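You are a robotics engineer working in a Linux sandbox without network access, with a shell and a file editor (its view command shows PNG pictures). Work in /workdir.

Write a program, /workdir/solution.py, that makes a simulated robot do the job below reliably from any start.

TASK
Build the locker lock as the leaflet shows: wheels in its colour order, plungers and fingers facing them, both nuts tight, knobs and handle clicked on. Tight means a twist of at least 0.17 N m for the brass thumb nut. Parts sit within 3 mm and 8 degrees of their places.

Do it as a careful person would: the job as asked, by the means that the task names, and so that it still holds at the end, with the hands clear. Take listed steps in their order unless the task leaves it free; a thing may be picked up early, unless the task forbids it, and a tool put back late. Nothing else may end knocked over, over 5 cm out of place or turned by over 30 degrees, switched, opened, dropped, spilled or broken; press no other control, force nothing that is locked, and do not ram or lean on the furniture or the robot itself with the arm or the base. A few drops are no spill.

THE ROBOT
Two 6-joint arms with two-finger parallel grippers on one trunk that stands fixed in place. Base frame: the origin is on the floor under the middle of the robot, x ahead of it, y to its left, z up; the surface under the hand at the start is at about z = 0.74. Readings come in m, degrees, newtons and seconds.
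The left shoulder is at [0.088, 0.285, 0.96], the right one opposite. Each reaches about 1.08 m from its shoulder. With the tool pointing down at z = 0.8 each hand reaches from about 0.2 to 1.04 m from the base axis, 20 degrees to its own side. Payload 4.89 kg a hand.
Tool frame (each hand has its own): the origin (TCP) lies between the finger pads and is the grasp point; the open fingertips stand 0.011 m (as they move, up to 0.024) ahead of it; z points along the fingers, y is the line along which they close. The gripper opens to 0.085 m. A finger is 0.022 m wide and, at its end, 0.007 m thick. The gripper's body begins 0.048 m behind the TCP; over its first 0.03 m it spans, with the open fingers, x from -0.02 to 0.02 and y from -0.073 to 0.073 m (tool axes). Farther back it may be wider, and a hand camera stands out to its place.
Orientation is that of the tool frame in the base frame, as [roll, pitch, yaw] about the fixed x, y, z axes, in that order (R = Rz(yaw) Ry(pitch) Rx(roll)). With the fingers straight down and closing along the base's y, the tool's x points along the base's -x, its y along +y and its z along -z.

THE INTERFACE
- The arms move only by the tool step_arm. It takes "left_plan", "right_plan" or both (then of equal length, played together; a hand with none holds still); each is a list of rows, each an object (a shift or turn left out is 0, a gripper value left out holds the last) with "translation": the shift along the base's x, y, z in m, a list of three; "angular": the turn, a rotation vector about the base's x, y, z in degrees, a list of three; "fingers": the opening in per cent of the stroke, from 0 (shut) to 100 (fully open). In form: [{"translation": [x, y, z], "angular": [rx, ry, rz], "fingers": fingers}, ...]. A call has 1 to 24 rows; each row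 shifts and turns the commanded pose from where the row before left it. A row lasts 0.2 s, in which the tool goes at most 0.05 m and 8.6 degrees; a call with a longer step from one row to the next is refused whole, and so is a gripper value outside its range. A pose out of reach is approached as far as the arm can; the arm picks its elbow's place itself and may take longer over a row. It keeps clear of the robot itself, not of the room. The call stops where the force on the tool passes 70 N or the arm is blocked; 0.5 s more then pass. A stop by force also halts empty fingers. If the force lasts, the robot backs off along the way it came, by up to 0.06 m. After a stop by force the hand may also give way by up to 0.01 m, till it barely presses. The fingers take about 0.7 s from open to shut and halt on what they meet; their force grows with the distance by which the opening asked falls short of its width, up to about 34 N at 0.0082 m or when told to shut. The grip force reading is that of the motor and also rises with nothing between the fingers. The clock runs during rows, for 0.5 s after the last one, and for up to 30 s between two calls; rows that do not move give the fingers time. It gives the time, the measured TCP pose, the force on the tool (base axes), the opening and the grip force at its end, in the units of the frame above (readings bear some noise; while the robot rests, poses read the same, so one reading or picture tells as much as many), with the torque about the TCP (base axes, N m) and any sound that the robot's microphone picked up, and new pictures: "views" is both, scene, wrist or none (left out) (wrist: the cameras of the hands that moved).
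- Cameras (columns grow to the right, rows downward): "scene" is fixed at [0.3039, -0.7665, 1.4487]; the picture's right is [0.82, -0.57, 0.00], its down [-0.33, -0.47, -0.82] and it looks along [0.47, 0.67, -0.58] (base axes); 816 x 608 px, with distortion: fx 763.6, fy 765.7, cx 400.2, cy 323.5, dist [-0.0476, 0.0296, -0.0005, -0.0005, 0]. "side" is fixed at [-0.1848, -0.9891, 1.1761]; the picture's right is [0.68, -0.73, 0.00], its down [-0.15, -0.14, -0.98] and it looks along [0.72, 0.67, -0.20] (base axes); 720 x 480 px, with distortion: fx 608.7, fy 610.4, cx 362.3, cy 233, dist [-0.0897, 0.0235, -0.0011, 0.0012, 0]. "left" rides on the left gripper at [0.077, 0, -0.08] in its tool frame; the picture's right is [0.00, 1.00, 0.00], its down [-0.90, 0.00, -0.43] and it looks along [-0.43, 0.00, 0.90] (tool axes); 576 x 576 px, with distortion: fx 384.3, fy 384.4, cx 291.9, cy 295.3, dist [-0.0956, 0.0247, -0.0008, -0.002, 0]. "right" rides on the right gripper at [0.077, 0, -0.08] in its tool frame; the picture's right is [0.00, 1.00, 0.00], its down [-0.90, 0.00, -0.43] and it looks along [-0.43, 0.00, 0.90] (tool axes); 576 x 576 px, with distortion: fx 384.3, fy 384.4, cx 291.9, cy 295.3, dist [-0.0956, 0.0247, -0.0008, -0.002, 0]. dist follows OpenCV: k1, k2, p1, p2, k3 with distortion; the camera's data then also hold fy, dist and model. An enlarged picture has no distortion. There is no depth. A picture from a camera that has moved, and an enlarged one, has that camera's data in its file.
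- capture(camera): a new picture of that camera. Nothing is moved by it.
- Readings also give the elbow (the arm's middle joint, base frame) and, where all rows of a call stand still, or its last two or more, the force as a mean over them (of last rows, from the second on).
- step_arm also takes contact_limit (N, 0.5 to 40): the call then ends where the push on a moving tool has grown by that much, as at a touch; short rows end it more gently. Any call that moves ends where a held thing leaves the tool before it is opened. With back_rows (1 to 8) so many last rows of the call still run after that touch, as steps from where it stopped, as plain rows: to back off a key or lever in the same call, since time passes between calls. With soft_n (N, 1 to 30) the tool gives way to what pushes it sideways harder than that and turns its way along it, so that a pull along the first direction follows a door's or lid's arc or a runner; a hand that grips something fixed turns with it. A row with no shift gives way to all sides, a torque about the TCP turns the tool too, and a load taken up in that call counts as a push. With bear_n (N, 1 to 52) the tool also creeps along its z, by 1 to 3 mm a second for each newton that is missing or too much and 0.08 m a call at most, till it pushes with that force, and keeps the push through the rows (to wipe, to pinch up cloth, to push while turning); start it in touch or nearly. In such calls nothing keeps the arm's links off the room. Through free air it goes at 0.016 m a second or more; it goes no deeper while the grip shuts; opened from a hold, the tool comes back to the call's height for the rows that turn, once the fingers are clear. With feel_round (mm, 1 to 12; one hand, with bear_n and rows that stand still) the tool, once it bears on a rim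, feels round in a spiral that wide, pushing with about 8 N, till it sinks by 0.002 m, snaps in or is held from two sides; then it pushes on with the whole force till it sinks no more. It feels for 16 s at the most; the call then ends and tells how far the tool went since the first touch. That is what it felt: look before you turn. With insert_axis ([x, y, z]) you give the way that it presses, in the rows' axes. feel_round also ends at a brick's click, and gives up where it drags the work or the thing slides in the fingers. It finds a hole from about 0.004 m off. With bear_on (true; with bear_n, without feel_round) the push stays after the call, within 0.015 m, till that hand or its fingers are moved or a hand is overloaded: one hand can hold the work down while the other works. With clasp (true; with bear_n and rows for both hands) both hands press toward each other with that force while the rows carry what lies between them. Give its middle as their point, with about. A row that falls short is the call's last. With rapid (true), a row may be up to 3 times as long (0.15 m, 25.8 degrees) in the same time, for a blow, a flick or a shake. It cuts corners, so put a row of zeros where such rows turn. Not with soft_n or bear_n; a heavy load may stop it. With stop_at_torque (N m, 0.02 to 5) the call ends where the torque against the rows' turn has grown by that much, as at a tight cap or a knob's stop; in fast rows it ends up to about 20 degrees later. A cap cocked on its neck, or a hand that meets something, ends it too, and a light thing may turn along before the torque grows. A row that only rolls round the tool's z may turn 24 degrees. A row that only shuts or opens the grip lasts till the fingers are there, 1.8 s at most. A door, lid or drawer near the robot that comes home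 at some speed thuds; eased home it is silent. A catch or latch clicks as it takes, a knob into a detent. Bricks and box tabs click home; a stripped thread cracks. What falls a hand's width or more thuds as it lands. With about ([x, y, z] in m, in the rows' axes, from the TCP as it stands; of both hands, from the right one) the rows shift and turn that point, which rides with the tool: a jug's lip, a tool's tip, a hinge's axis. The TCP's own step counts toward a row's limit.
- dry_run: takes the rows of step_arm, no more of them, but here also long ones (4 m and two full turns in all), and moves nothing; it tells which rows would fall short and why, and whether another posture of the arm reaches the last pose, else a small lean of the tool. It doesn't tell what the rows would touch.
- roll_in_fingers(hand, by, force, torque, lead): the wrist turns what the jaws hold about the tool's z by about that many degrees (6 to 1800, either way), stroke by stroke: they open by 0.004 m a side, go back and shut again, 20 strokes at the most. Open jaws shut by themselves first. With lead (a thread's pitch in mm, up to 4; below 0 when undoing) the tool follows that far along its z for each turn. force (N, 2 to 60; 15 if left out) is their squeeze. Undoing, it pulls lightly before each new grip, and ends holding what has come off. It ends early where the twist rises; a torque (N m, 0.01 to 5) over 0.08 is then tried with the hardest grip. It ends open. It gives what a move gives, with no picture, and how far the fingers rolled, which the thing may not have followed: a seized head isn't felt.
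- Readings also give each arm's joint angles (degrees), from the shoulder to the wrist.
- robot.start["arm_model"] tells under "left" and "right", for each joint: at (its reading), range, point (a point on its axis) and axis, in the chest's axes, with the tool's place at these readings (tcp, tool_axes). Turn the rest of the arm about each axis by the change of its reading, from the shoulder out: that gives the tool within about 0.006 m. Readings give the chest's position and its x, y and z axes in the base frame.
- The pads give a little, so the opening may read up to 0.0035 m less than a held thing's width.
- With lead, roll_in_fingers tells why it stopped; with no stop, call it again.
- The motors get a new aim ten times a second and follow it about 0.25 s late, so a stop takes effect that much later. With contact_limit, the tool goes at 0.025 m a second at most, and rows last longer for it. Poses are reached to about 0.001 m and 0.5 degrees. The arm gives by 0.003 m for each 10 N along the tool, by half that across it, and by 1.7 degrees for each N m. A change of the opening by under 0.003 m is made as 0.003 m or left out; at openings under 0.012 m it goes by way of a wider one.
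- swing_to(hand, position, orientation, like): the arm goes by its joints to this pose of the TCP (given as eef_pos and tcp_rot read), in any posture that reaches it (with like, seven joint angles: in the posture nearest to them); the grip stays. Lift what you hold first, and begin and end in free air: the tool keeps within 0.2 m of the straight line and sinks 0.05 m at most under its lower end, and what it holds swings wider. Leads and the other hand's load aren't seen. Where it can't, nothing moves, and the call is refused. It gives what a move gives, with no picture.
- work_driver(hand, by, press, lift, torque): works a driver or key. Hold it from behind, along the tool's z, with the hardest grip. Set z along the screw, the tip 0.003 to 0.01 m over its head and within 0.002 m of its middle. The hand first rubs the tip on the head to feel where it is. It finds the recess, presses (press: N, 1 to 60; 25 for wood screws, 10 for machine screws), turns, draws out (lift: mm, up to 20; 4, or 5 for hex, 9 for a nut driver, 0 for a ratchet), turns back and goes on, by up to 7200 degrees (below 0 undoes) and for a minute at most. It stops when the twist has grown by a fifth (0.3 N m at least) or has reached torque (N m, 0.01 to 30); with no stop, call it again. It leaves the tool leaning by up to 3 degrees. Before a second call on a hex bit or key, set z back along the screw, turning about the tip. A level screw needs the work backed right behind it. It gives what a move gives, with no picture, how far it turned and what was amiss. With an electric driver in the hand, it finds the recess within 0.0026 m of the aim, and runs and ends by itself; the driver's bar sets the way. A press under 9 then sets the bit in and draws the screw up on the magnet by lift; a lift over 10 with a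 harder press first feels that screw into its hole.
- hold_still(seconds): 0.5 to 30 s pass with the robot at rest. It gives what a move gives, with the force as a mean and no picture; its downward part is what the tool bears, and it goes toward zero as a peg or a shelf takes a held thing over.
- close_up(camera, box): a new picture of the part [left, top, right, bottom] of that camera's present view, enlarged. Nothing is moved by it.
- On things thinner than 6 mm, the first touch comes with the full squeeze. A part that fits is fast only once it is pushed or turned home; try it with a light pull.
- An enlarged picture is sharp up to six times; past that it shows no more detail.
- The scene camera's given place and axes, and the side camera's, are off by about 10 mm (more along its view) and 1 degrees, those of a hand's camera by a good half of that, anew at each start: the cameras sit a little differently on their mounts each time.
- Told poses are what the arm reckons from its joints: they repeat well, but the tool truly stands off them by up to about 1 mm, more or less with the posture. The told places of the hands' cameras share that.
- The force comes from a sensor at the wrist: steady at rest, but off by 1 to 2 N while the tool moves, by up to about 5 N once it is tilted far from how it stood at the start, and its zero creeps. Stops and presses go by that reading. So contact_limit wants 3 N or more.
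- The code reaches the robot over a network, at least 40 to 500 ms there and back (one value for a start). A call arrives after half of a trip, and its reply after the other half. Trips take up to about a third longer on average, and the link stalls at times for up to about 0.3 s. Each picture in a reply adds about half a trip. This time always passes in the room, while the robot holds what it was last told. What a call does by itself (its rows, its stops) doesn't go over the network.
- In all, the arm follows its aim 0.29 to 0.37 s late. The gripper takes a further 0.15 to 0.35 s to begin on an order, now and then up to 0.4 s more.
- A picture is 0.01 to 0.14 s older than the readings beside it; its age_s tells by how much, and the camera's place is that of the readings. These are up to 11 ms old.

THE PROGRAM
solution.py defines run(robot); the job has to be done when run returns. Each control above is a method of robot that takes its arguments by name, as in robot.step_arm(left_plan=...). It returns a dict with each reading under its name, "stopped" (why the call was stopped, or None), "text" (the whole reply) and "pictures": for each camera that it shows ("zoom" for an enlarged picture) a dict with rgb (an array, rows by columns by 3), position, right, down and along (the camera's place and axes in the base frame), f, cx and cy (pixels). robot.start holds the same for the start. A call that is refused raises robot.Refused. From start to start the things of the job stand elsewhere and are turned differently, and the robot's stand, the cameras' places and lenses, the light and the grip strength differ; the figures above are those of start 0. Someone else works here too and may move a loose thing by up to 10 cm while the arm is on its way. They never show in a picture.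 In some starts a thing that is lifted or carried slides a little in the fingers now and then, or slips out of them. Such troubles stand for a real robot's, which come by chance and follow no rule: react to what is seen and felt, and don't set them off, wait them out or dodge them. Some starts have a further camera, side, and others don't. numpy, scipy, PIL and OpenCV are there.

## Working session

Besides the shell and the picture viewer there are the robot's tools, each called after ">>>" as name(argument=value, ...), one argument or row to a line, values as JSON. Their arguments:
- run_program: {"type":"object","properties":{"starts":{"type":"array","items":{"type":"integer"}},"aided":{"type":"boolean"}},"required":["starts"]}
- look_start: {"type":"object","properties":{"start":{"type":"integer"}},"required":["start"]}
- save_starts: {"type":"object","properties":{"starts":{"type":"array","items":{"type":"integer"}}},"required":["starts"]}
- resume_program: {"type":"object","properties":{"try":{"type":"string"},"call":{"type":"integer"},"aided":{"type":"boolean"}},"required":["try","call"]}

Start 0 reads:
clock: 0.0
left_eef_pos: [0.6259, 0.4021, 1.0481]
left_tcp_rot: [180.0, 0.0, 180.0]
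left_ft_force: [0.0, 0.0, 0.0]
left_moment: [0.0, 0.0, 0.0]
left_grip_width: 0.0851
left_finger_force: 0.0
left_joint angles: [-11.9, 9.3, 0.0, 93.9, 103.1, 90.0, -11.9]
left_elbow: [0.1281, 0.4271, 1.379]
right_eef_pos: [0.5266, -0.1925, 1.0794]
right_tcp_rot: [180.0, 0.0, -180.0]
right_ft_force: [0.0, 0.0, 0.0]
right_moment: [0.0, 0.0, 0.0]
right_grip_width: 0.0851
right_finger_force: 0.1
right_joint angles: [11.0, 2.0, 0.0, 97.3, 99.3, 90.0, 11.0]
right_elbow: [0.0731, -0.4102, 1.3849]
chest position: [0.0, -0.0001, 0.9598]
chest axes: [[1.0, 0.0, 0.0], [0.0, 1.0, 0.0], [0.0, 0.0, 1.0]]
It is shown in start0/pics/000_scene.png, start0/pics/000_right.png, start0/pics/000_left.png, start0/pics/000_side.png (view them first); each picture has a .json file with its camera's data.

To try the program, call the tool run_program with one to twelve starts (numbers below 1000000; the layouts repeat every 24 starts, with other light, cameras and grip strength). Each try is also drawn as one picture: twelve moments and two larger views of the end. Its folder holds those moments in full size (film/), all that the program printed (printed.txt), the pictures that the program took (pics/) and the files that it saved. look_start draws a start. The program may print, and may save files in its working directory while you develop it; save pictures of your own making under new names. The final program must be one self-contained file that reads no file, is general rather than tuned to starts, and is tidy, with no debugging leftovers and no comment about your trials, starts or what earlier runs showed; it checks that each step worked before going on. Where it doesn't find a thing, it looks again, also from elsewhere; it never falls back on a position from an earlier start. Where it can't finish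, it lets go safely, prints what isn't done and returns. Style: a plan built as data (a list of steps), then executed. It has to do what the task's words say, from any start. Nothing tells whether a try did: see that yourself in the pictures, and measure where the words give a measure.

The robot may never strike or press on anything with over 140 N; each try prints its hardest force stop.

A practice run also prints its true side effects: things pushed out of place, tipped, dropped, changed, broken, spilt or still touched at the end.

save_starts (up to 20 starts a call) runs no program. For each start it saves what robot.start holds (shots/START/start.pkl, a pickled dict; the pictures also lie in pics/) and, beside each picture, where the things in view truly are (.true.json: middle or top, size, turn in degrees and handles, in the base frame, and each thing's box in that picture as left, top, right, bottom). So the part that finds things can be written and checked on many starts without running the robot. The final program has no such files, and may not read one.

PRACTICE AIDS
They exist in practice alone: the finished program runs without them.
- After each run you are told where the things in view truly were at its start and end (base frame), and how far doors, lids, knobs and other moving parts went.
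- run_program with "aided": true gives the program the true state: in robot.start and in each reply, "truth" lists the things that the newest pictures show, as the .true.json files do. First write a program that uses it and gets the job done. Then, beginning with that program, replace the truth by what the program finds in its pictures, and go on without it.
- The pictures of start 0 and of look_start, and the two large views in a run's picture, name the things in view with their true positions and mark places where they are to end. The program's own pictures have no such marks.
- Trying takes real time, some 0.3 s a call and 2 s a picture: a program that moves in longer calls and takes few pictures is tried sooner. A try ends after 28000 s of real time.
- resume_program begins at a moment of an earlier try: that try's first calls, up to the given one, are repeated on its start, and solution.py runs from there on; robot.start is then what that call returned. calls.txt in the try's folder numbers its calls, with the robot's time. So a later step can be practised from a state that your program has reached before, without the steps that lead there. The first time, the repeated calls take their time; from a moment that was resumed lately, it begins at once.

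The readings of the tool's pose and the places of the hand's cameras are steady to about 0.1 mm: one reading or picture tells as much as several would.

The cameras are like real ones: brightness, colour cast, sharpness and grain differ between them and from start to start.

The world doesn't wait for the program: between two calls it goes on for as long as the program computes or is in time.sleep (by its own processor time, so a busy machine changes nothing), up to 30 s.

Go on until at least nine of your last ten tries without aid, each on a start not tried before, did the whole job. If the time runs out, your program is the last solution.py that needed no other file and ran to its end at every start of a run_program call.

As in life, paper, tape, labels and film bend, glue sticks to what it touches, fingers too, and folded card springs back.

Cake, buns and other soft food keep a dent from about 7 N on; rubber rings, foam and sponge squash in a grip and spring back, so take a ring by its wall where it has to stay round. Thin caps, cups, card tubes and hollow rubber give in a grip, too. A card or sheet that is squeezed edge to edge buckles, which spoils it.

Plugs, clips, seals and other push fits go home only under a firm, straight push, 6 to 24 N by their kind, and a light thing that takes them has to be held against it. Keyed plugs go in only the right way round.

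```bash
cd /workdir; ls -laR . | head -50; cat start0/pics/*.json; nproc; free -g; python3 -c "import cv2, scipy, numpy; print(cv2.__version__, scipy.__version__, numpy.__version__)"
```

```text
.:
total 16
drwxr-xr-x  4 agent agent 4096 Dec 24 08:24 .
drwxr-xr-x 22 root  root  4096 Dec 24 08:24 ..
drwxr-xr-x  2 agent agent 4096 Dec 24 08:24 pics
drwxr-xr-x  3 agent agent 4096 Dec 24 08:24 start0

./pics:
total 8
drwxr-xr-x 2 agent agent 4096 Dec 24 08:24 .
drwxr-xr-x 4 agent agent 4096 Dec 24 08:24 ..

./start0:
total 12
drwxr-xr-x 3 agent agent 4096 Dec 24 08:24 .
drwxr-xr-x 4 agent agent 4096 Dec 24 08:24 ..
drwxr-xr-x 2 agent agent 4096 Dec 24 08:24 pics

./start0/pics:
total 2100
drwxr-xr-x 2 agent agent   4096 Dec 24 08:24 .
drwxr-xr-x 3 agent agent   4096 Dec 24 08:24 ..
-rw-r--r-- 1 agent agent    276 Jan  1  1970 000_left.json
-rw-r--r-- 1 agent agent 413320 Jan  1  1970 000_left.png
-rw-r--r-- 1 agent agent    274 Jan  1  1970 000_right.json
-rw-r--r-- 1 agent agent 392047 Jan  1  1970 000_right.png
-rw-r--r-- 1 agent agent    278 Jan  1  1970 000_scene.json
-rw-r--r-- 1 agent agent 758703 Jan  1  1970 000_scene.png
-rw-r--r-- 1 agent agent    277 Jan  1  1970 000_side.json
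-rw-r--r-- 1 agent agent 556281 Jan  1  1970 000_side.png
{"position": [0.5489, 0.4018, 1.1284], "right": [0.0004, 1.0, -0.0003], "down": [0.9023, -0.0002, 0.4311], "along": [0.4311, -0.0004, -0.9023], "f": 384.3, "cx": 291.9, "cy": 295.3, "fy": 384.4, "dist": [-0.0956, 0.0247, -0.0008, -0.002, 0], "model": "radial", "age_s": 0.045}{"position": [0.4499, -0.1929, 1.1598], "right": [0.0004, 1.0, -0.0], "down": [0.9023, -0.0003, 0.4311], "along": [0.4311, -0.0002, -0.9023], "f": 384.3, "cx": 291.9, "cy": 295.3, "fy": 384.4, "dist": [-0.0956, 0.0247, -0.0008, -0.002, 0], "model": "radial", "age_s": 0.028}{"position": [0.3039, -0.7665, 1.4487], "right": [0.8193, -0.5733, 0.0], "down": [-0.3308, -0.4728, -0.8167], "along": [0.4683, 0.6692, -0.577], "f": 763.6, "cx": 400.2, "cy": 323.5, "fy": 765.7, "dist": [-0.0476, 0.0296, -0.0005, -0.0005, 0], "model": "radial", "age_s": 0.044}{"position": [-0.1848, -0.9891, 1.1761], "right": [0.681, -0.7323, 0.0], "down": [-0.1478, -0.1375, -0.9794], "along": [0.7172, 0.667, -0.2019], "f": 608.7, "cx": 362.3, "cy": 233.0, "fy": 610.4, "dist": [-0.0897, 0.0235, -0.0011, 0.0012, 0], "model": "radial", "age_s": 0.048}2
               total        used        free      shared  buff/cache   available
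Mem:               3           0           3           0           0           3
Swap:              0           0           0
4.12.0 1.16.1 2.3.5
```

View /workdir/start0/pics/000_scene.png

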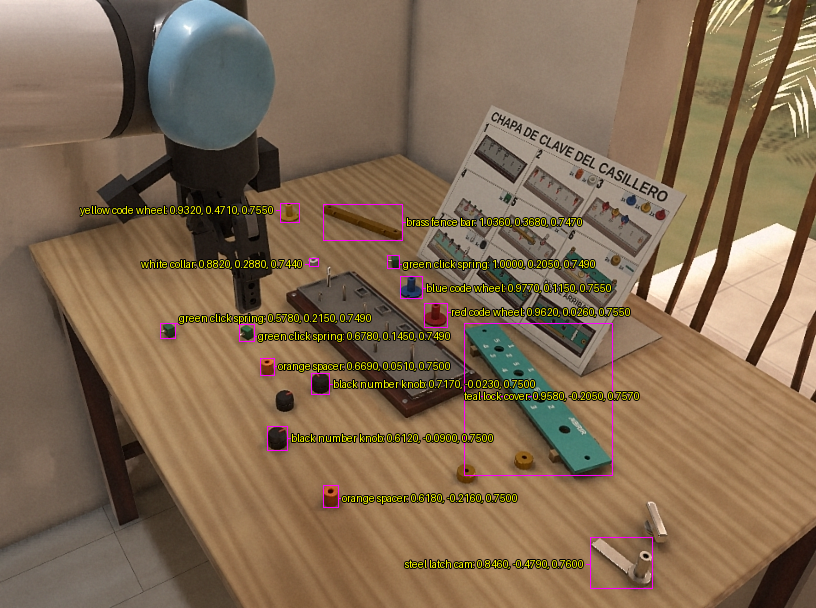

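View /workdir/start0/pics/000_right.png

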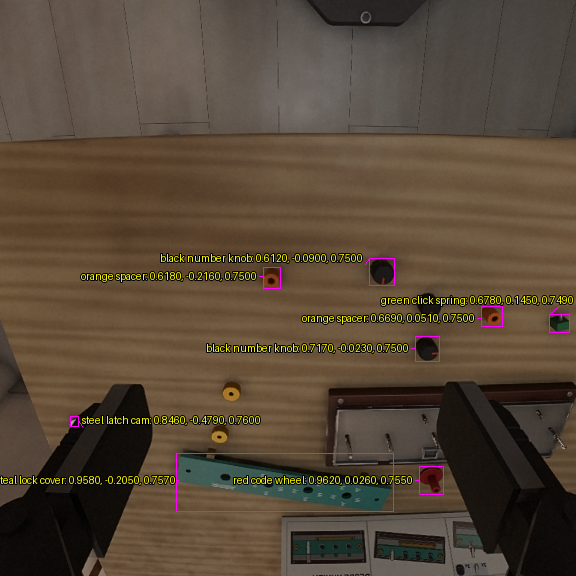

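View /workdir/start0/pics/000_left.png

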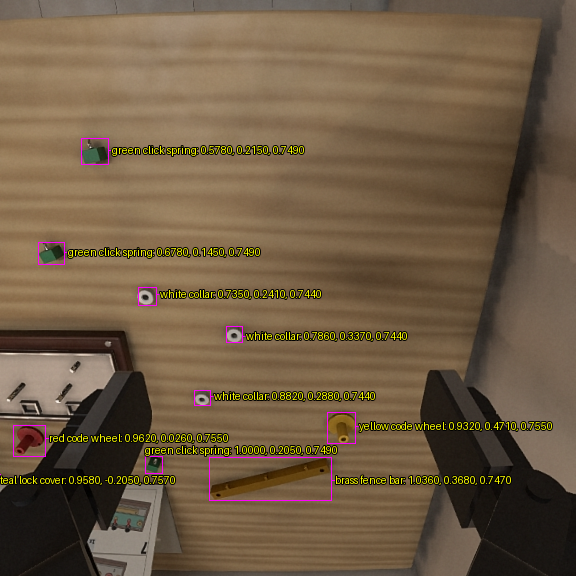

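View /workdir/start0/pics/000_side.png

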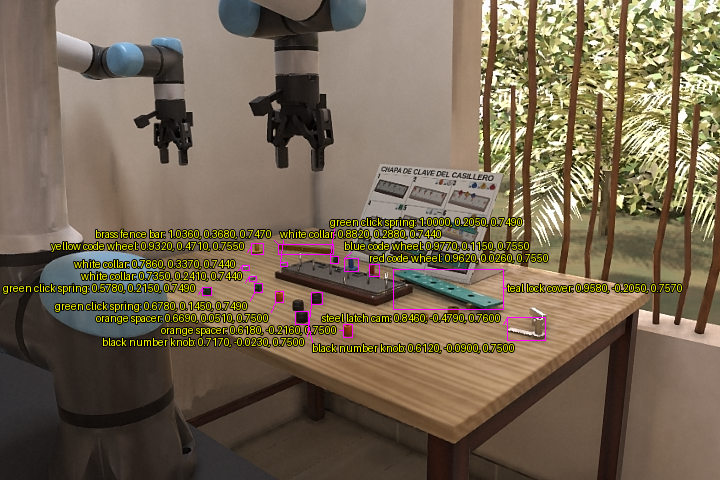

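>>> save_starts(
  starts=[0,1,2,3,4,5,6,7,8,9,10,11],
)

```text
shots/0: start.pkl, pics/000_scene.true.json, pics/000_right.true.json, pics/000_left.true.json, pics/000_side.true.json
shots/1: start.pkl, pics/000_scene.true.json, pics/000_right.true.json, pics/000_left.true.json, pics/000_side.true.json
shots/2: start.pkl, pics/000_scene.true.json, pics/000_right.true.json, pics/000_left.true.json, pics/000_side.true.json
shots/3: start.pkl, pics/000_scene.true.json, pics/000_right.true.json, pics/000_left.true.json, pics/000_side.true.json
shots/4: start.pkl, pics/000_scene.true.json, pics/000_right.true.json, pics/000_left.true.json, pics/000_side.true.json
shots/5: start.pkl, pics/000_scene.true.json, pics/000_right.true.json, pics/000_left.true.json, pics/000_side.true.json
shots/6: start.pkl, pics/000_scene.true.json, pics/000_right.true.json, pics/000_left.true.json, pics/000_side.true.json
shots/7: start.pkl, pics/000_scene.true.json, pics/000_right.true.json, pics/000_left.true.json, pics/000_side.true.json
shots/8: start.pkl, pics/000_scene.true.json, pics/000_right.true.json, pics/000_left.true.json, pics/000_side.true.json
shots/9: start.pkl, pics/000_scene.true.json, pics/000_right.true.json, pics/000_left.true.json, pics/000_side.true.json
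shots/10: start.pkl, pics/000_scene.true.json, pics/000_right.true.json, pics/000_left.true.json, pics/000_side.true.json
shots/11: start.pkl, pics/000_scene.true.json, pics/000_right.true.json, pics/000_left.true.json, pics/000_side.true.json
```

```bash
cd /workdir; ls -la shots/0/pics; cat shots/0/pics/000_scene.true.json; echo; python3 -c "
import pickle
d=pickle.load(open('shots/0/start.pkl','rb'))
for k,v in d.items():
    if k=='pictures':
        for c,p in v.items(): print(c,{a:(b if a!='rgb' else b.shape) for a,b in p.items()})
    else: print(k,v)
"
```

```text
total 2128
drwxr-xr-x 2 agent agent   4096 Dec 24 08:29 .
drwxr-xr-x 3 agent agent   4096 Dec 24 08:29 ..
-rw-r--r-- 1 agent agent    276 Jan  1  1970 000_left.json
-rw-r--r-- 1 agent agent 416421 Jan  1  1970 000_left.png
-rw-r--r-- 1 agent agent   2640 Jan  1  1970 000_left.true.json
-rw-r--r-- 1 agent agent    274 Jan  1  1970 000_right.json
-rw-r--r-- 1 agent agent 399797 Jan  1  1970 000_right.png
-rw-r--r-- 1 agent agent   2586 Jan  1  1970 000_right.true.json
-rw-r--r-- 1 agent agent    278 Jan  1  1970 000_scene.json
-rw-r--r-- 1 agent agent 770940 Jan  1  1970 000_scene.png
-rw-r--r-- 1 agent agent   2762 Jan  1  1970 000_scene.true.json
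-rw-r--r-- 1 agent agent    277 Jan  1  1970 000_side.json
-rw-r--r-- 1 agent agent 544235 Jan  1  1970 000_side.png
-rw-r--r-- 1 agent agent   2820 Jan  1  1970 000_side.true.json
{"time_s": 0.0, "things": [{"name": "white collar", "centre": [0.735, 0.241, 0.744], "size": [0.018, 0.018, 0.009], "yaw": -50.0, "tilt": 0, "foot_top_z": [0.74, 0.749]}, {"name": "red code wheel", "centre": [0.962, 0.026, 0.755], "size": [0.038, 0.038, 0.03], "yaw": -15.0, "tilt": 0, "foot_top_z": [0.74, 0.77], "box": [424, 303, 447, 327]}, {"name": "green click spring", "centre": [0.578, 0.215, 0.749], "size": [0.016, 0.021, 0.018], "yaw": -82.0, "tilt": 0, "foot_top_z": [0.74, 0.758], "box": [160, 323, 175, 338]}, {"name": "white collar", "centre": [0.882, 0.288, 0.744], "size": [0.018, 0.018, 0.009], "yaw": 13.0, "tilt": 0, "foot_top_z": [0.74, 0.749], "box": [309, 258, 318, 266]}, {"name": "yellow code wheel", "centre": [0.932, 0.471, 0.755], "size": [0.038, 0.038, 0.03], "yaw": 73.0, "tilt": 0, "foot_top_z": [0.74, 0.77], "box": [280, 203, 299, 222]}, {"name": "green click spring", "centre": [0.678, 0.145, 0.749], "size": [0.016, 0.021, 0.018], "yaw": -75.0, "tilt": 0, "foot_top_z": [0.74, 0.758], "box": [239, 324, 254, 341]}, {"name": "white collar", "centre": [0.786, 0.337, 0.744], "size": [0.018, 0.018, 0.009], "yaw": 170.0, "tilt": 0, "foot_top_z": [0.74, 0.749]}, {"name": "blue code wheel", "centre": [0.977, 0.115, 0.755], "size": [0.038, 0.038, 0.03], "yaw": 93.0, "tilt": 0, "foot_top_z": [0.74, 0.77], "box": [400, 276, 422, 298]}, {"name": "green click spring", "centre": [1.0, 0.205, 0.749], "size": [0.016, 0.021, 0.018], "yaw": -115.0, "tilt": 0, "foot_top_z": [0.74, 0.758], "box": [387, 255, 399, 268]}, {"name": "brass fence bar", "centre": [1.036, 0.368, 0.747], "size": [0.184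, 0.022, 0.014], "yaw": 110.0, "tilt": 0, "foot_top_z": [0.74, 0.754], "box": [323, 204, 402, 240]}, {"name": "steel latch cam", "centre": [0.846, -0.479, 0.76], "size": [0.026, 0.074, 0.039], "yaw": 4.0, "tilt": 0, "foot_top_z": [0.74, 0.779], "box": [590, 537, 652, 588]}, {"name": "orange spacer", "centre": [0.669, 0.051, 0.75], "size": [0.018, 0.018, 0.02], "yaw": -67.0, "tilt": 0, "foot_top_z": [0.74, 0.76], "box": [260, 358, 274, 375]}, {"name": "orange spacer", "centre": [0.618, -0.216, 0.75], "size": [0.018, 0.018, 0.02], "yaw": 5.0, "tilt": 0, "foot_top_z": [0.74, 0.76], "box": [323, 485, 338, 507]}, {"name": "teal lock cover", "centre": [0.958, -0.205, 0.757], "size": [0.326, 0.056, 0.006], "yaw": -104.0, "tilt": 0, "foot_top_z": [0.754, 0.76], "box": [464, 323, 612, 475]}, {"name": "black number knob", "centre": [0.717, -0.023, 0.75], "size": [0.026, 0.026, 0.02], "yaw": 3.0, "tilt": 0, "foot_top_z": [0.74, 0.76], "box": [311, 373, 329, 394]}, {"name": "black number knob", "centre": [0.612, -0.09, 0.75], "size": [0.026, 0.026, 0.02], "yaw": -93.0, "tilt": 0, "foot_top_z": [0.74, 0.76], "box": [267, 426, 287, 450]}]}
stopped None
text clock: 0.0
left_eef_pos: [0.6259, 0.4021, 1.0481]
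left_tcp_rot: [180.0, 0.0, 180.0]
left_ft_force: [0.0, 0.0, 0.0]
left_moment: [0.0, 0.0, 0.0]
left_grip_width: 0.0851
left_finger_force: 0.0
left_joint angles: [-11.9, 9.3, 0.0, 93.9, 103.1, 90.0, -11.9]
left_elbow: [0.1281, 0.4271, 1.379]
right_eef_pos: [0.5266, -0.1925, 1.0794]
right_tcp_rot: [180.0, 0.0, -180.0]
right_ft_force: [0.0, 0.0, 0.0]
right_moment: [0.0, 0.0, 0.0]
right_grip_width: 0.0851
right_finger_force: 0.1
right_joint angles: [11.0, 2.0, 0.0, 97.3, 99.3, 90.0, 11.0]
right_elbow: [0.0731, -0.4102, 1.3849]
chest position: [0.0, -0.0001, 0.9598]
chest axes: [[1.0, 0.0, 0.0], [0.0, 1.0, 0.0], [0.0, 0.0, 1.0]]
clock 0.0
left_eef_pos [0.6259, 0.4021, 1.0481]
left_tcp_rot [180.0, 0.0, 180.0]
left_ft_force [0.0, 0.0, 0.0]
left_moment [0.0, 0.0, 0.0]
left_grip_width 0.0851
left_finger_force 0.0
left_joint angles [-11.9, 9.3, 0.0, 93.9, 103.1, 90.0, -11.9]
left_elbow [0.1281, 0.4271, 1.379]
right_eef_pos [0.5266, -0.1925, 1.0794]
right_tcp_rot [180.0, 0.0, -180.0]
right_ft_force [0.0, 0.0, 0.0]
right_moment [0.0, 0.0, 0.0]
right_grip_width 0.0851
right_finger_force 0.1
right_joint angles [11.0, 2.0, 0.0, 97.3, 99.3, 90.0, 11.0]
right_elbow [0.0731, -0.4102, 1.3849]
chest position [0.0, -0.0001, 0.9598]
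chest axes [[1.0, 0.0, 0.0], [0.0, 1.0, 0.0], [0.0, 0.0, 1.0]]
scene {'position': array([ 0.3039, -0.7665,  1.4487]), 'right': array([ 0.8193, -0.5733,  0.    ]), 'down': array([-0.3308, -0.4728, -0.8167]), 'along': array([ 0.4683,  0.6692, -0.577 ]), 'f': 763.6, 'cx': 400.2, 'cy': 323.5, 'fy': 765.7, 'dist': array([-0.0476,  0.0296, -0.0005, -0.0005,  0.    ]), 'model': 'radial', 'age_s': 0.044, 'rgb': (608, 816, 3)}
right {'position': array([ 0.4499, -0.1929,  1.1598]), 'right': array([ 4.e-04,  1.e+00, -0.e+00]), 'down': array([ 9.023e-01, -3.000e-04,  4.311e-01]), 'along': array([ 4.311e-01, -2.000e-04, -9.023e-01]), 'f': 384.3, 'cx': 291.9, 'cy': 295.3, 'fy': 384.4, 'dist': array([-0.0956,  0.0247, -0.0008, -0.002 ,  0.    ]), 'model': 'radial', 'age_s': 0.028, 'rgb': (576, 576, 3)}
left {'position': array([0.5489, 0.4018, 1.1284]), 'right': array([ 4.e-04,  1.e+00, -3.e-04]), 'down': array([ 9.023e-01, -2.000e-04,  4.311e-01]), 'along': array([ 4.311e-01, -4.000e-04, -9.023e-01]), 'f': 384.3, 'cx': 291.9, 'cy': 295.3, 'fy': 384.4, 'dist': array([-0.0956,  0.0247, -0.0008, -0.002 ,  0.    ]), 'model': 'radial', 'age_s': 0.045, 'rgb': (576, 576, 3)}
side {'position': array([-0.1848, -0.9891,  1.1761]), 'right': array([ 0.681 , -0.7323,  0.    ]), 'down': array([-0.1478, -0.1375, -0.9794]), 'along': array([ 0.7172,  0.667 , -0.2019]), 'f': 608.7, 'cx': 362.3, 'cy': 233.0, 'fy': 610.4, 'dist': array([-0.0897,  0.0235, -0.0011,  0.0012,  0.    ]), 'model': 'radial', 'age_s': 0.048, 'rgb': (480, 720, 3)}
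arm_model {'left': {'at': [-11.86, 9.26, 0.0, 93.88, 103.13, 90.01, -11.87], 'range': [[-170.0, 170.0], [-95.0, 112.0], [0.0, 0.0], [2.0, 164.0], [-66.0, 273.0], [-170.0, 170.0], [-175.0, 175.0]], 'point': [[0.06, 0.42, 0.0], [0.0884, 0.2849, 0.0], [0.0884, 0.2849, 0.0], [0.1283, 0.4272, 0.4195], [0.5019, 0.5057, 0.3304], [0.528, 0.3814, 0.3304], [0.6259, 0.402, 0.2304]], 'axis': [[0.0, 0.0, -1.0], [-0.2056, 0.9786, 0.0], [0.0, 0.0, 0.0], [-0.2056, 0.9786, 0.0], [0.2056, -0.9786, 0.0], [0.9786, 0.2056, -0.0001], [0.0002, -0.0001, 1.0]], 'slides': [False, False, False, False, False, False, False], 'tcp': [0.6259, 0.402, 0.0883], 'tool_axes': [[-1.0, 0.0002, 0.0002], [0.0002, 1.0, 0.0001], [-0.0002, 0.0001, -1.0]]}, 'right': {'at': [11.03, 1.97, 0.0, 97.31, 99.27, 89.98, 11.03], 'range': [[-170.0, 170.0], [-95.0, 112.0], [0.0, 0.0], [2.0, 164.0], [-66.0, 273.0], [-170.0, 170.0], [-175.0, 175.0]], 'point': [[0.06, -0.42, 0.0], [0.0336, -0.2846, 0.0], [0.0336, -0.2846, 0.0], [0.073, -0.4103, 0.4247], [0.4527, -0.3363, 0.3615], [0.4284, -0.2116, 0.3615], [0.5266, -0.1925, 0.2615]], 'axis': [[0.0, 0.0, 1.0], [-0.1914, 0.9815, 0.0], [0.0, 0.0, 0.0], [-0.1914, 0.9815, 0.0], [0.1914, -0.9815, 0.0], [-0.9815, -0.1914, 0.0002], [-0.0003, 0.0004, -1.0]], 'slides': [False, False, False, False, False, False, False], 'tcp': [0.5265, -0.1924, 0.1195], 'tool_axes': [[-1.0, 0.0, 0.0003], [0.0, 1.0, 0.0004], [-0.0003, 0.0004, -1.0]]}}
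```

>>> save_starts(
  starts=[12,13,14,15,16,17,18,19,20,21,22,23],
)

```text
shots/12: start.pkl, pics/000_scene.true.json, pics/000_right.true.json, pics/000_left.true.json, pics/000_side.true.json
shots/13: start.pkl, pics/000_scene.true.json, pics/000_right.true.json, pics/000_left.true.json, pics/000_side.true.json
shots/14: start.pkl, pics/000_scene.true.json, pics/000_right.true.json, pics/000_left.true.json, pics/000_side.true.json
shots/15: start.pkl, pics/000_scene.true.json, pics/000_right.true.json, pics/000_left.true.json, pics/000_side.true.json
shots/16: start.pkl, pics/000_scene.true.json, pics/000_right.true.json, pics/000_left.true.json, pics/000_side.true.json
shots/17: start.pkl, pics/000_scene.true.json, pics/000_right.true.json, pics/000_left.true.json, pics/000_side.true.json
shots/18: start.pkl, pics/000_scene.true.json, pics/000_right.true.json, pics/000_left.true.json, pics/000_side.true.json
shots/19: start.pkl, pics/000_scene.true.json, pics/000_right.true.json, pics/000_left.true.json, pics/000_side.true.json
shots/20: start.pkl, pics/000_scene.true.json, pics/000_right.true.json, pics/000_left.true.json, pics/000_side.true.json
shots/21: start.pkl, pics/000_scene.true.json, pics/000_right.true.json, pics/000_left.true.json, pics/000_side.true.json
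shots/22: start.pkl, pics/000_scene.true.json, pics/000_right.true.json, pics/000_left.true.json, pics/000_side.true.json
shots/23: start.pkl, pics/000_scene.true.json, pics/000_right.true.json, pics/000_left.true.json, pics/000_side.true.json
```

```bash
cd /workdir; mkdir -p tmp; cat > tmp/mont.py <<'E'
import sys
from PIL import Image
def mont(files,out,cols,scale=1.0):
    ims=[Image.open(f).convert('RGB') for f in files]
    ims=[i.resize((int(i.width*scale),int(i.height*scale)),Image.LANCZOS) for i in ims]
    w=max(i.width for i in ims);h=max(i.height for i in ims)
    rows=(len(ims)+cols-1)//cols
    M=Image.new('RGB',(w*cols,h*rows))
    for k,i in enumerate(ims): M.paste(i,((k%cols)*w,(k//cols)*h))
    M.save(out)
if __name__=='__main__':
    mont(sys.argv[4:],sys.argv[1],int(sys.argv[2]),float(sys.argv[3]))
E
python3 tmp/mont.py tmp/m1.png 3 0.8 shots/{0,1,2,3,4,5}/pics/000_scene.png;python3 tmp/mont.py tmp/m2.png 3 0.8 shots/{6,7,8,9,10,11}/pics/000_scene.png
python3 - <<'E'
import json,glob
for s in range(24):
    T={}
    for f in glob.glob(f'shots/{s}/pics/*.true.json'):
        for t in json.load(open(f))['things']:
            T[(t['name'],tuple(t.get('centre',t.get('top'))))]=t
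    print(s,len(T))
    if s<3:
        for k in sorted(T): print('  ',{a:b for a,b in T[k].items() if a!='box'})
E
```

```text
0 16
   {'name': 'black number knob', 'centre': [0.612, -0.09, 0.75], 'size': [0.026, 0.026, 0.02], 'yaw': -93.0, 'tilt': 0, 'foot_top_z': [0.74, 0.76]}
   {'name': 'black number knob', 'centre': [0.717, -0.023, 0.75], 'size': [0.026, 0.026, 0.02], 'yaw': 3.0, 'tilt': 0, 'foot_top_z': [0.74, 0.76]}
   {'name': 'blue code wheel', 'centre': [0.977, 0.115, 0.755], 'size': [0.038, 0.038, 0.03], 'yaw': 93.0, 'tilt': 0, 'foot_top_z': [0.74, 0.77]}
   {'name': 'brass fence bar', 'centre': [1.036, 0.368, 0.747], 'size': [0.184, 0.022, 0.014], 'yaw': 110.0, 'tilt': 0, 'foot_top_z': [0.74, 0.754]}
   {'name': 'green click spring', 'centre': [0.578, 0.215, 0.749], 'size': [0.016, 0.021, 0.018], 'yaw': -82.0, 'tilt': 0, 'foot_top_z': [0.74, 0.758]}
   {'name': 'green click spring', 'centre': [0.678, 0.145, 0.749], 'size': [0.016, 0.021, 0.018], 'yaw': -75.0, 'tilt': 0, 'foot_top_z': [0.74, 0.758]}
   {'name': 'green click spring', 'centre': [1.0, 0.205, 0.749], 'size': [0.016, 0.021, 0.018], 'yaw': -115.0, 'tilt': 0, 'foot_top_z': [0.74, 0.758]}
   {'name': 'orange spacer', 'centre': [0.618, -0.216, 0.75], 'size': [0.018, 0.018, 0.02], 'yaw': 5.0, 'tilt': 0, 'foot_top_z': [0.74, 0.76]}
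   {'name': 'orange spacer', 'centre': [0.669, 0.051, 0.75], 'size': [0.018, 0.018, 0.02], 'yaw': -67.0, 'tilt': 0, 'foot_top_z': [0.74, 0.76]}
   {'name': 'red code wheel', 'centre': [0.962, 0.026, 0.755], 'size': [0.038, 0.038, 0.03], 'yaw': -15.0, 'tilt': 0, 'foot_top_z': [0.74, 0.77]}
   {'name': 'steel latch cam', 'centre': [0.846, -0.479, 0.76], 'size': [0.026, 0.074, 0.039], 'yaw': 4.0, 'tilt': 0, 'foot_top_z': [0.74, 0.779]}
   {'name': 'teal lock cover', 'centre': [0.958, -0.205, 0.757], 'size': [0.326, 0.056, 0.006], 'yaw': -104.0, 'tilt': 0, 'foot_top_z': [0.754, 0.76]}
   {'name': 'white collar', 'centre': [0.735, 0.241, 0.744], 'size': [0.018, 0.018, 0.009], 'yaw': -50.0, 'tilt': 0, 'foot_top_z': [0.74, 0.749]}
   {'name': 'white collar', 'centre': [0.786, 0.337, 0.744], 'size': [0.018, 0.018, 0.009], 'yaw': 170.0, 'tilt': 0, 'foot_top_z': [0.74, 0.749]}
   {'name': 'white collar', 'centre': [0.882, 0.288, 0.744], 'size': [0.018, 0.018, 0.009], 'yaw': 13.0, 'tilt': 0, 'foot_top_z': [0.74, 0.749]}
   {'name': 'yellow code wheel', 'centre': [0.932, 0.471, 0.755], 'size': [0.038, 0.038, 0.03], 'yaw': 73.0, 'tilt': 0, 'foot_top_z': [0.74, 0.77]}
1 16
   {'name': 'black number knob', 'centre': [0.716, 0.034, 0.75], 'size': [0.026, 0.026, 0.02], 'yaw': -15.0, 'tilt': 0, 'foot_top_z': [0.74, 0.76]}
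   {'name': 'black number knob', 'centre': [0.932, -0.43, 0.75], 'size': [0.026, 0.026, 0.02], 'yaw': -158.0, 'tilt': 0, 'foot_top_z': [0.74, 0.76]}
   {'name': 'blue code wheel', 'centre': [0.682, 0.284, 0.755], 'size': [0.038, 0.038, 0.03], 'yaw': 10.0, 'tilt': 0, 'foot_top_z': [0.74, 0.77]}
   {'name': 'brass fence bar', 'centre': [0.992, 0.318, 0.747], 'size': [0.184, 0.022, 0.014], 'yaw': 174.0, 'tilt': 0, 'foot_top_z': [0.74, 0.754]}
   {'name': 'green click spring', 'centre': [0.768, 0.357, 0.749], 'size': [0.016, 0.021, 0.018], 'yaw': 51.0, 'tilt': 0, 'foot_top_z': [0.74, 0.758]}
   {'name': 'green click spring', 'centre': [0.947, 0.227, 0.749], 'size': [0.016, 0.021, 0.018], 'yaw': 42.0, 'tilt': 0, 'foot_top_z': [0.74, 0.758]}
   {'name': 'green click spring', 'centre': [0.949, 0.121, 0.749], 'size': [0.016, 0.021, 0.018], 'yaw': 95.0, 'tilt': 0, 'foot_top_z': [0.74, 0.758]}
   {'name': 'orange spacer', 'centre': [0.648, -0.262, 0.75], 'size': [0.018, 0.018, 0.02], 'yaw': 99.0, 'tilt': 0, 'foot_top_z': [0.74, 0.76]}
   {'name': 'orange spacer', 'centre': [0.906, -0.165, 0.75], 'size': [0.018, 0.018, 0.02], 'yaw': 53.0, 'tilt': 0, 'foot_top_z': [0.74, 0.76]}
   {'name': 'red code wheel', 'centre': [0.873, 0.439, 0.755], 'size': [0.038, 0.038, 0.03], 'yaw': 135.0, 'tilt': 0, 'foot_top_z': [0.74, 0.77]}
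   {'name': 'steel latch cam', 'centre': [0.867, -0.236, 0.76], 'size': [0.026, 0.074, 0.039], 'yaw': 135.0, 'tilt': 0, 'foot_top_z': [0.74, 0.779]}
   {'name': 'teal lock cover', 'centre': [0.995, -0.139, 0.757], 'size': [0.326, 0.056, 0.006], 'yaw': -89.0, 'tilt': 0, 'foot_top_z': [0.754, 0.76]}
   {'name': 'white collar', 'centre': [0.679, 0.37, 0.744], 'size': [0.018, 0.018, 0.009], 'yaw': 116.0, 'tilt': 0, 'foot_top_z': [0.74, 0.749]}
   {'name': 'white collar', 'centre': [0.707, 0.131, 0.744], 'size': [0.018, 0.018, 0.009], 'yaw': -88.0, 'tilt': 0, 'foot_top_z': [0.74, 0.749]}
   {'name': 'white collar', 'centre': [0.734, 0.17, 0.744], 'size': [0.018, 0.018, 0.009], 'yaw': -53.0, 'tilt': 0, 'foot_top_z': [0.74, 0.749]}
   {'name': 'yellow code wheel', 'centre': [0.843, 0.318, 0.755], 'size': [0.038, 0.038, 0.03], 'yaw': -159.0, 'tilt': 0, 'foot_top_z': [0.74, 0.77]}
2 16
   {'name': 'black number knob', 'centre': [0.582, -0.245, 0.75], 'size': [0.026, 0.026, 0.02], 'yaw': 114.0, 'tilt': 0, 'foot_top_z': [0.74, 0.76]}
   {'name': 'black number knob', 'centre': [0.751, -0.155, 0.75], 'size': [0.026, 0.026, 0.02], 'yaw': -51.0, 'tilt': 0, 'foot_top_z': [0.74, 0.76]}
   {'name': 'blue code wheel', 'centre': [1.052, 0.355, 0.755], 'size': [0.038, 0.038, 0.03], 'yaw': 93.0, 'tilt': 0, 'foot_top_z': [0.74, 0.77]}
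   {'name': 'brass fence bar', 'centre': [0.953, 0.206, 0.747], 'size': [0.184, 0.022, 0.014], 'yaw': -87.0, 'tilt': 0, 'foot_top_z': [0.74, 0.754]}
   {'name': 'green click spring', 'centre': [0.66, 0.077, 0.749], 'size': [0.016, 0.021, 0.018], 'yaw': -33.0, 'tilt': 0, 'foot_top_z': [0.74, 0.758]}
   {'name': 'green click spring', 'centre': [0.889, 0.294, 0.749], 'size': [0.016, 0.021, 0.018], 'yaw': -60.0, 'tilt': 0, 'foot_top_z': [0.74, 0.758]}
   {'name': 'green click spring', 'centre': [0.942, 0.426, 0.749], 'size': [0.016, 0.021, 0.018], 'yaw': 79.0, 'tilt': 0, 'foot_top_z': [0.74, 0.758]}
   {'name': 'orange spacer', 'centre': [0.706, -0.432, 0.75], 'size': [0.018, 0.018, 0.02], 'yaw': -151.0, 'tilt': 0, 'foot_top_z': [0.74, 0.76]}
   {'name': 'orange spacer', 'centre': [0.844, -0.402, 0.75], 'size': [0.018, 0.018, 0.02], 'yaw': 133.0, 'tilt': 0, 'foot_top_z': [0.74, 0.76]}
   {'name': 'red code wheel', 'centre': [0.751, 0.295, 0.755], 'size': [0.038, 0.038, 0.03], 'yaw': -84.0, 'tilt': 0, 'foot_top_z': [0.74, 0.77]}
   {'name': 'steel latch cam', 'centre': [0.699, -0.053, 0.76], 'size': [0.026, 0.074, 0.039], 'yaw': 89.0, 'tilt': 0, 'foot_top_z': [0.74, 0.779]}
   {'name': 'teal lock cover', 'centre': [0.989, -0.2, 0.757], 'size': [0.326, 0.056, 0.006], 'yaw': -86.0, 'tilt': 0, 'foot_top_z': [0.754, 0.76]}
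   {'name': 'white collar', 'centre': [0.869, 0.251, 0.744], 'size': [0.018, 0.018, 0.009], 'yaw': -174.0, 'tilt': 0, 'foot_top_z': [0.74, 0.749]}
   {'name': 'white collar', 'centre': [0.994, 0.059, 0.744], 'size': [0.018, 0.018, 0.009], 'yaw': 23.0, 'tilt': 0, 'foot_top_z': [0.74, 0.749]}
   {'name': 'white collar', 'centre': [1.058, 0.127, 0.744], 'size': [0.018, 0.018, 0.009], 'yaw': 67.0, 'tilt': 0, 'foot_top_z': [0.74, 0.749]}
   {'name': 'yellow code wheel', 'centre': [0.854, 0.518, 0.755], 'size': [0.038, 0.038, 0.03], 'yaw': -18.0, 'tilt': 0, 'foot_top_z': [0.74, 0.77]}
3 16
4 16
5 16
6 16
7 16
8 16
9 16
10 16
11 16
12 16
13 16
14 16
15 16
16 16
17 16
18 16
19 16
20 16
21 16
22 16
23 16
```

View /workdir/tmp/m1.png

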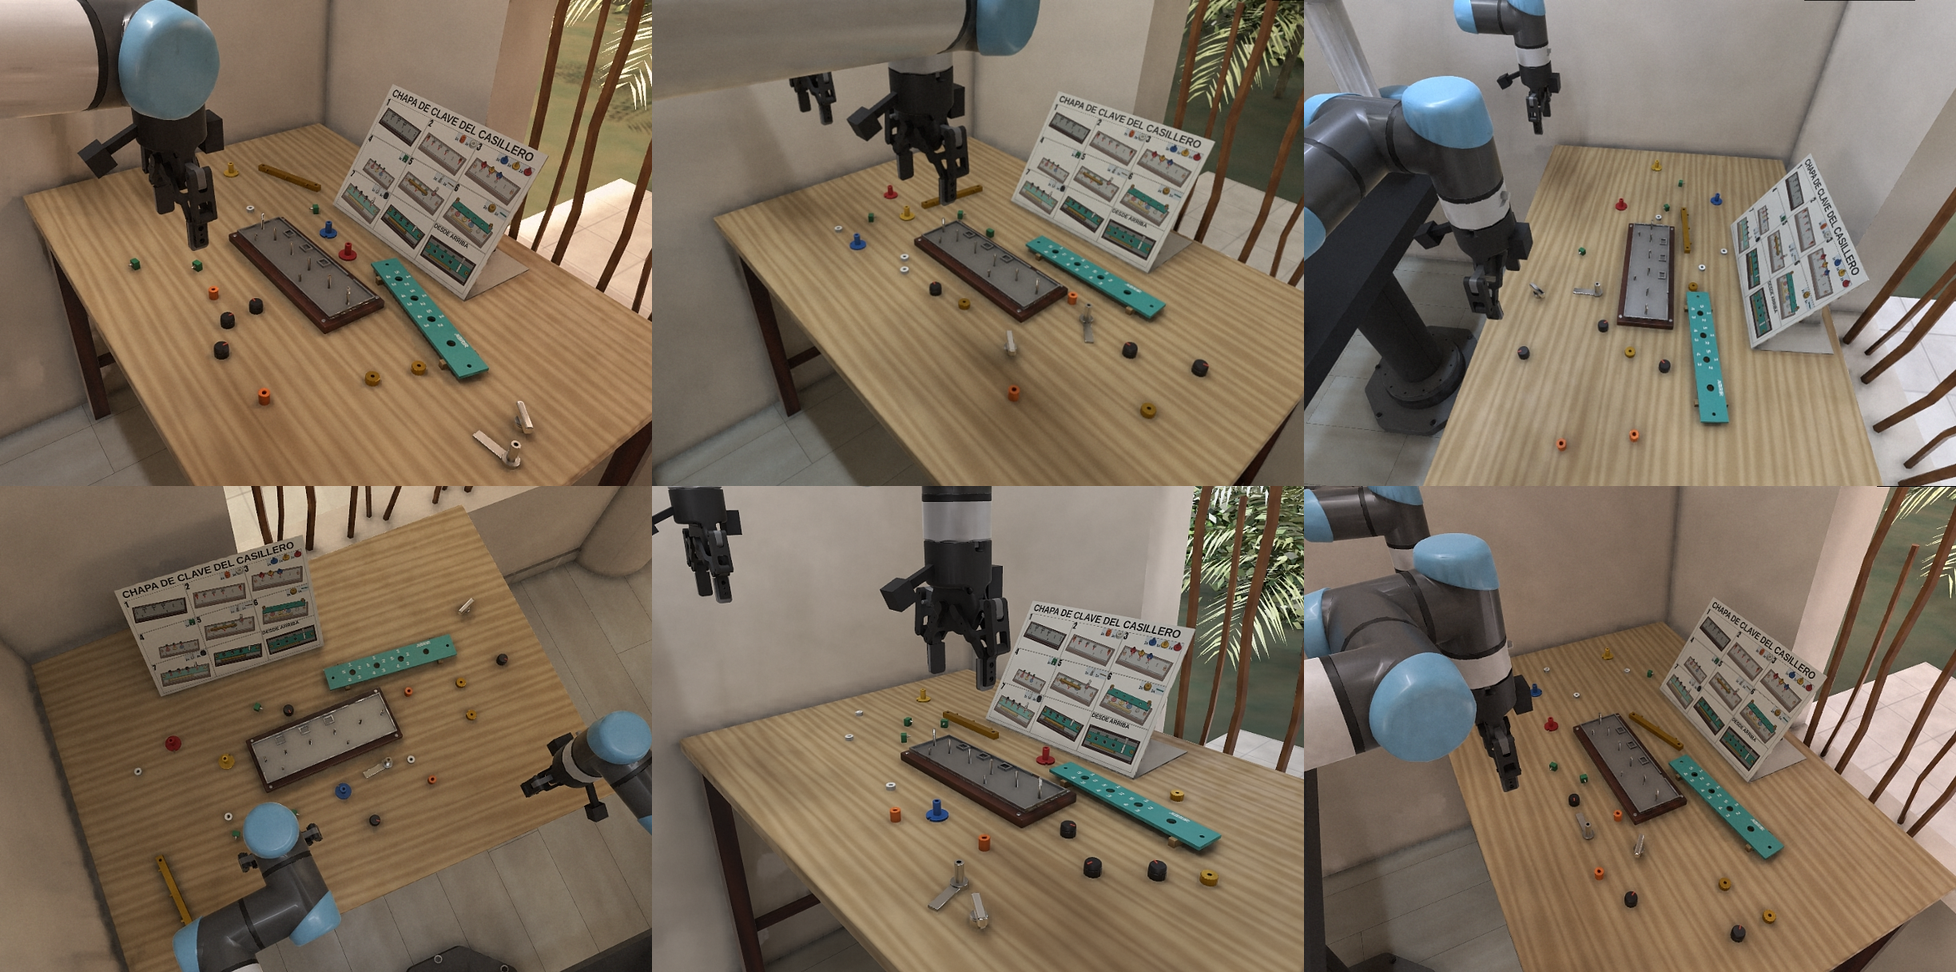

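View /workdir/tmp/m2.png

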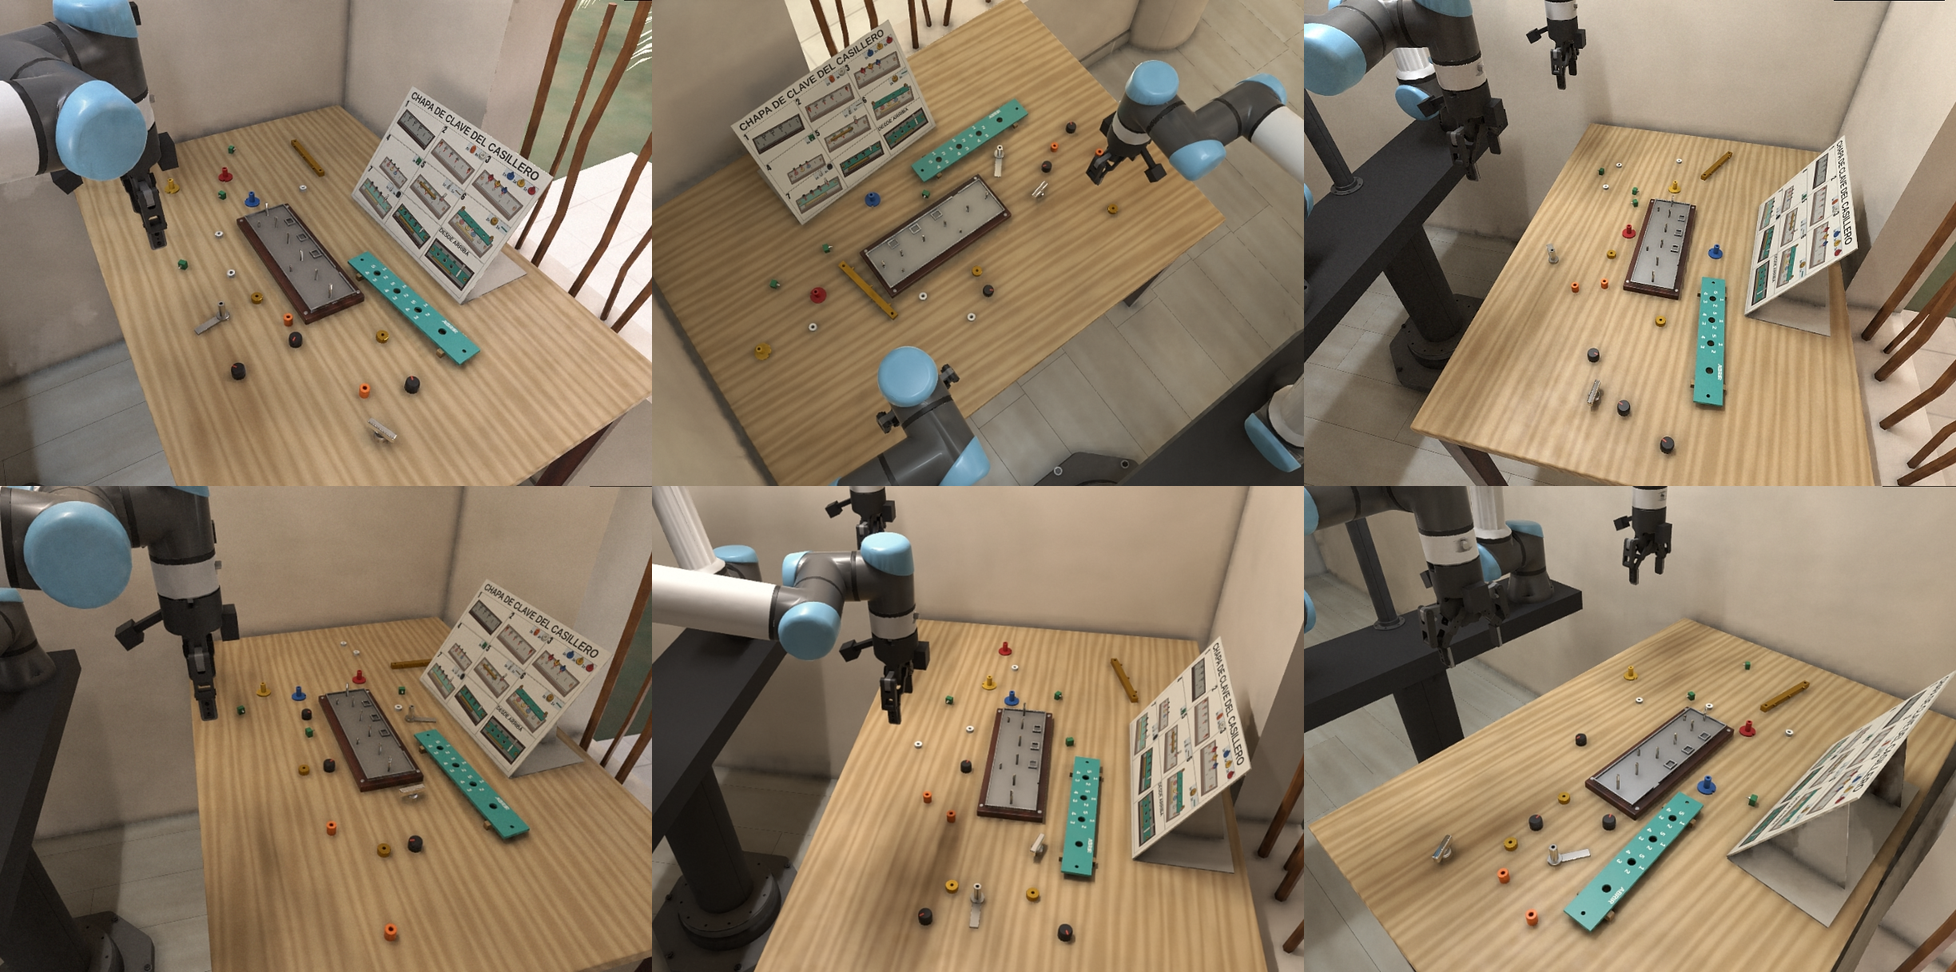

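```bash
cd /workdir; cat > solution.py <<'E'
import numpy as np, json, time
from scipy.spatial.transform import Rotation as Rot

def run(robot):
    last=[robot.start]
    def pose(h):
        r=last[0]
        return np.array(r[h+'_eef_pos']), Rot.from_euler('xyz',r[h+'_tcp_rot'],degrees=True)
    def move(h,p,R,fingers=None,views=None):
        p0,R0=pose(h)
        d=np.array(p)-p0; rv=(R*R0.inv()).as_rotvec(degrees=True)
        n=int(max(1,np.ceil(np.linalg.norm(d)/0.045),np.ceil(np.linalg.norm(rv)/8)))
        rows=[{'translation':list(d/n),'angular':list(rv/n)} for _ in range(n)]
        if fingers is not None: rows[0]['fingers']=fingers
        kw={h+'_plan':rows}
        if views: kw['views']=views
        t=time.time()
        last[0]=robot.step_arm(**kw)
        print('move',h,np.round(p,4),'->',last[0][h+'_eef_pos'],last[0][h+'_tcp_rot'],last[0]['stopped'],round(time.time()-t,2), last[0]['clock'])
        return last[0]
    DOWN=Rot.from_euler('xyz',[180,0,180],degrees=True)
    def cam_to(h,c,R,**k):
        return move(h,np.array(c)-R.apply([0.077,0,-0.08]),R,**k)
    print(robot.start.get('truth'))
    R=Rot.from_euler('y',-30,degrees=True)*DOWN
    r=cam_to('right',[0.8,0.0,1.12],R,views='wrist')
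    print(r['text']); print(r.keys()); print(r.get('truth'))
    for box in ([96,96,480,480],):
        t=time.time()
        r=robot.close_up(camera='right',box=box); print(r['text'], time.time()-t)
        print({k:(v if k!='rgb' else v.shape) for k,v in r['pictures']['zoom'].items()})
    for i in range(3):
        for j in range(2):
            robot.close_up(camera='right',box=[100+i*120,150+j*110,100+i*120+144,150+j*110+144])
    R=Rot.from_euler('y',25.5,degrees=True)*DOWN
    r=cam_to('right',[0.85,0.05,1.08],R,views='wrist')
    print(r.get('truth'))
    r=cam_to('right',[0.75,0.05,0.98],DOWN,views='wrist')
    print(r.get('truth'))
    for i in range(3):
        r=robot.close_up(camera='right',box=[i*180,160,i*180+216,376])
        print(r.get('truth'))
    r=cam_to('right',[0.78,-0.47,0.95],DOWN,views='wrist')
    print(r.get('truth'))
    r=robot.close_up(camera='right',box=[144,144,432,432])
    print(r.get('truth'))
E
```

```text
(no output)
```

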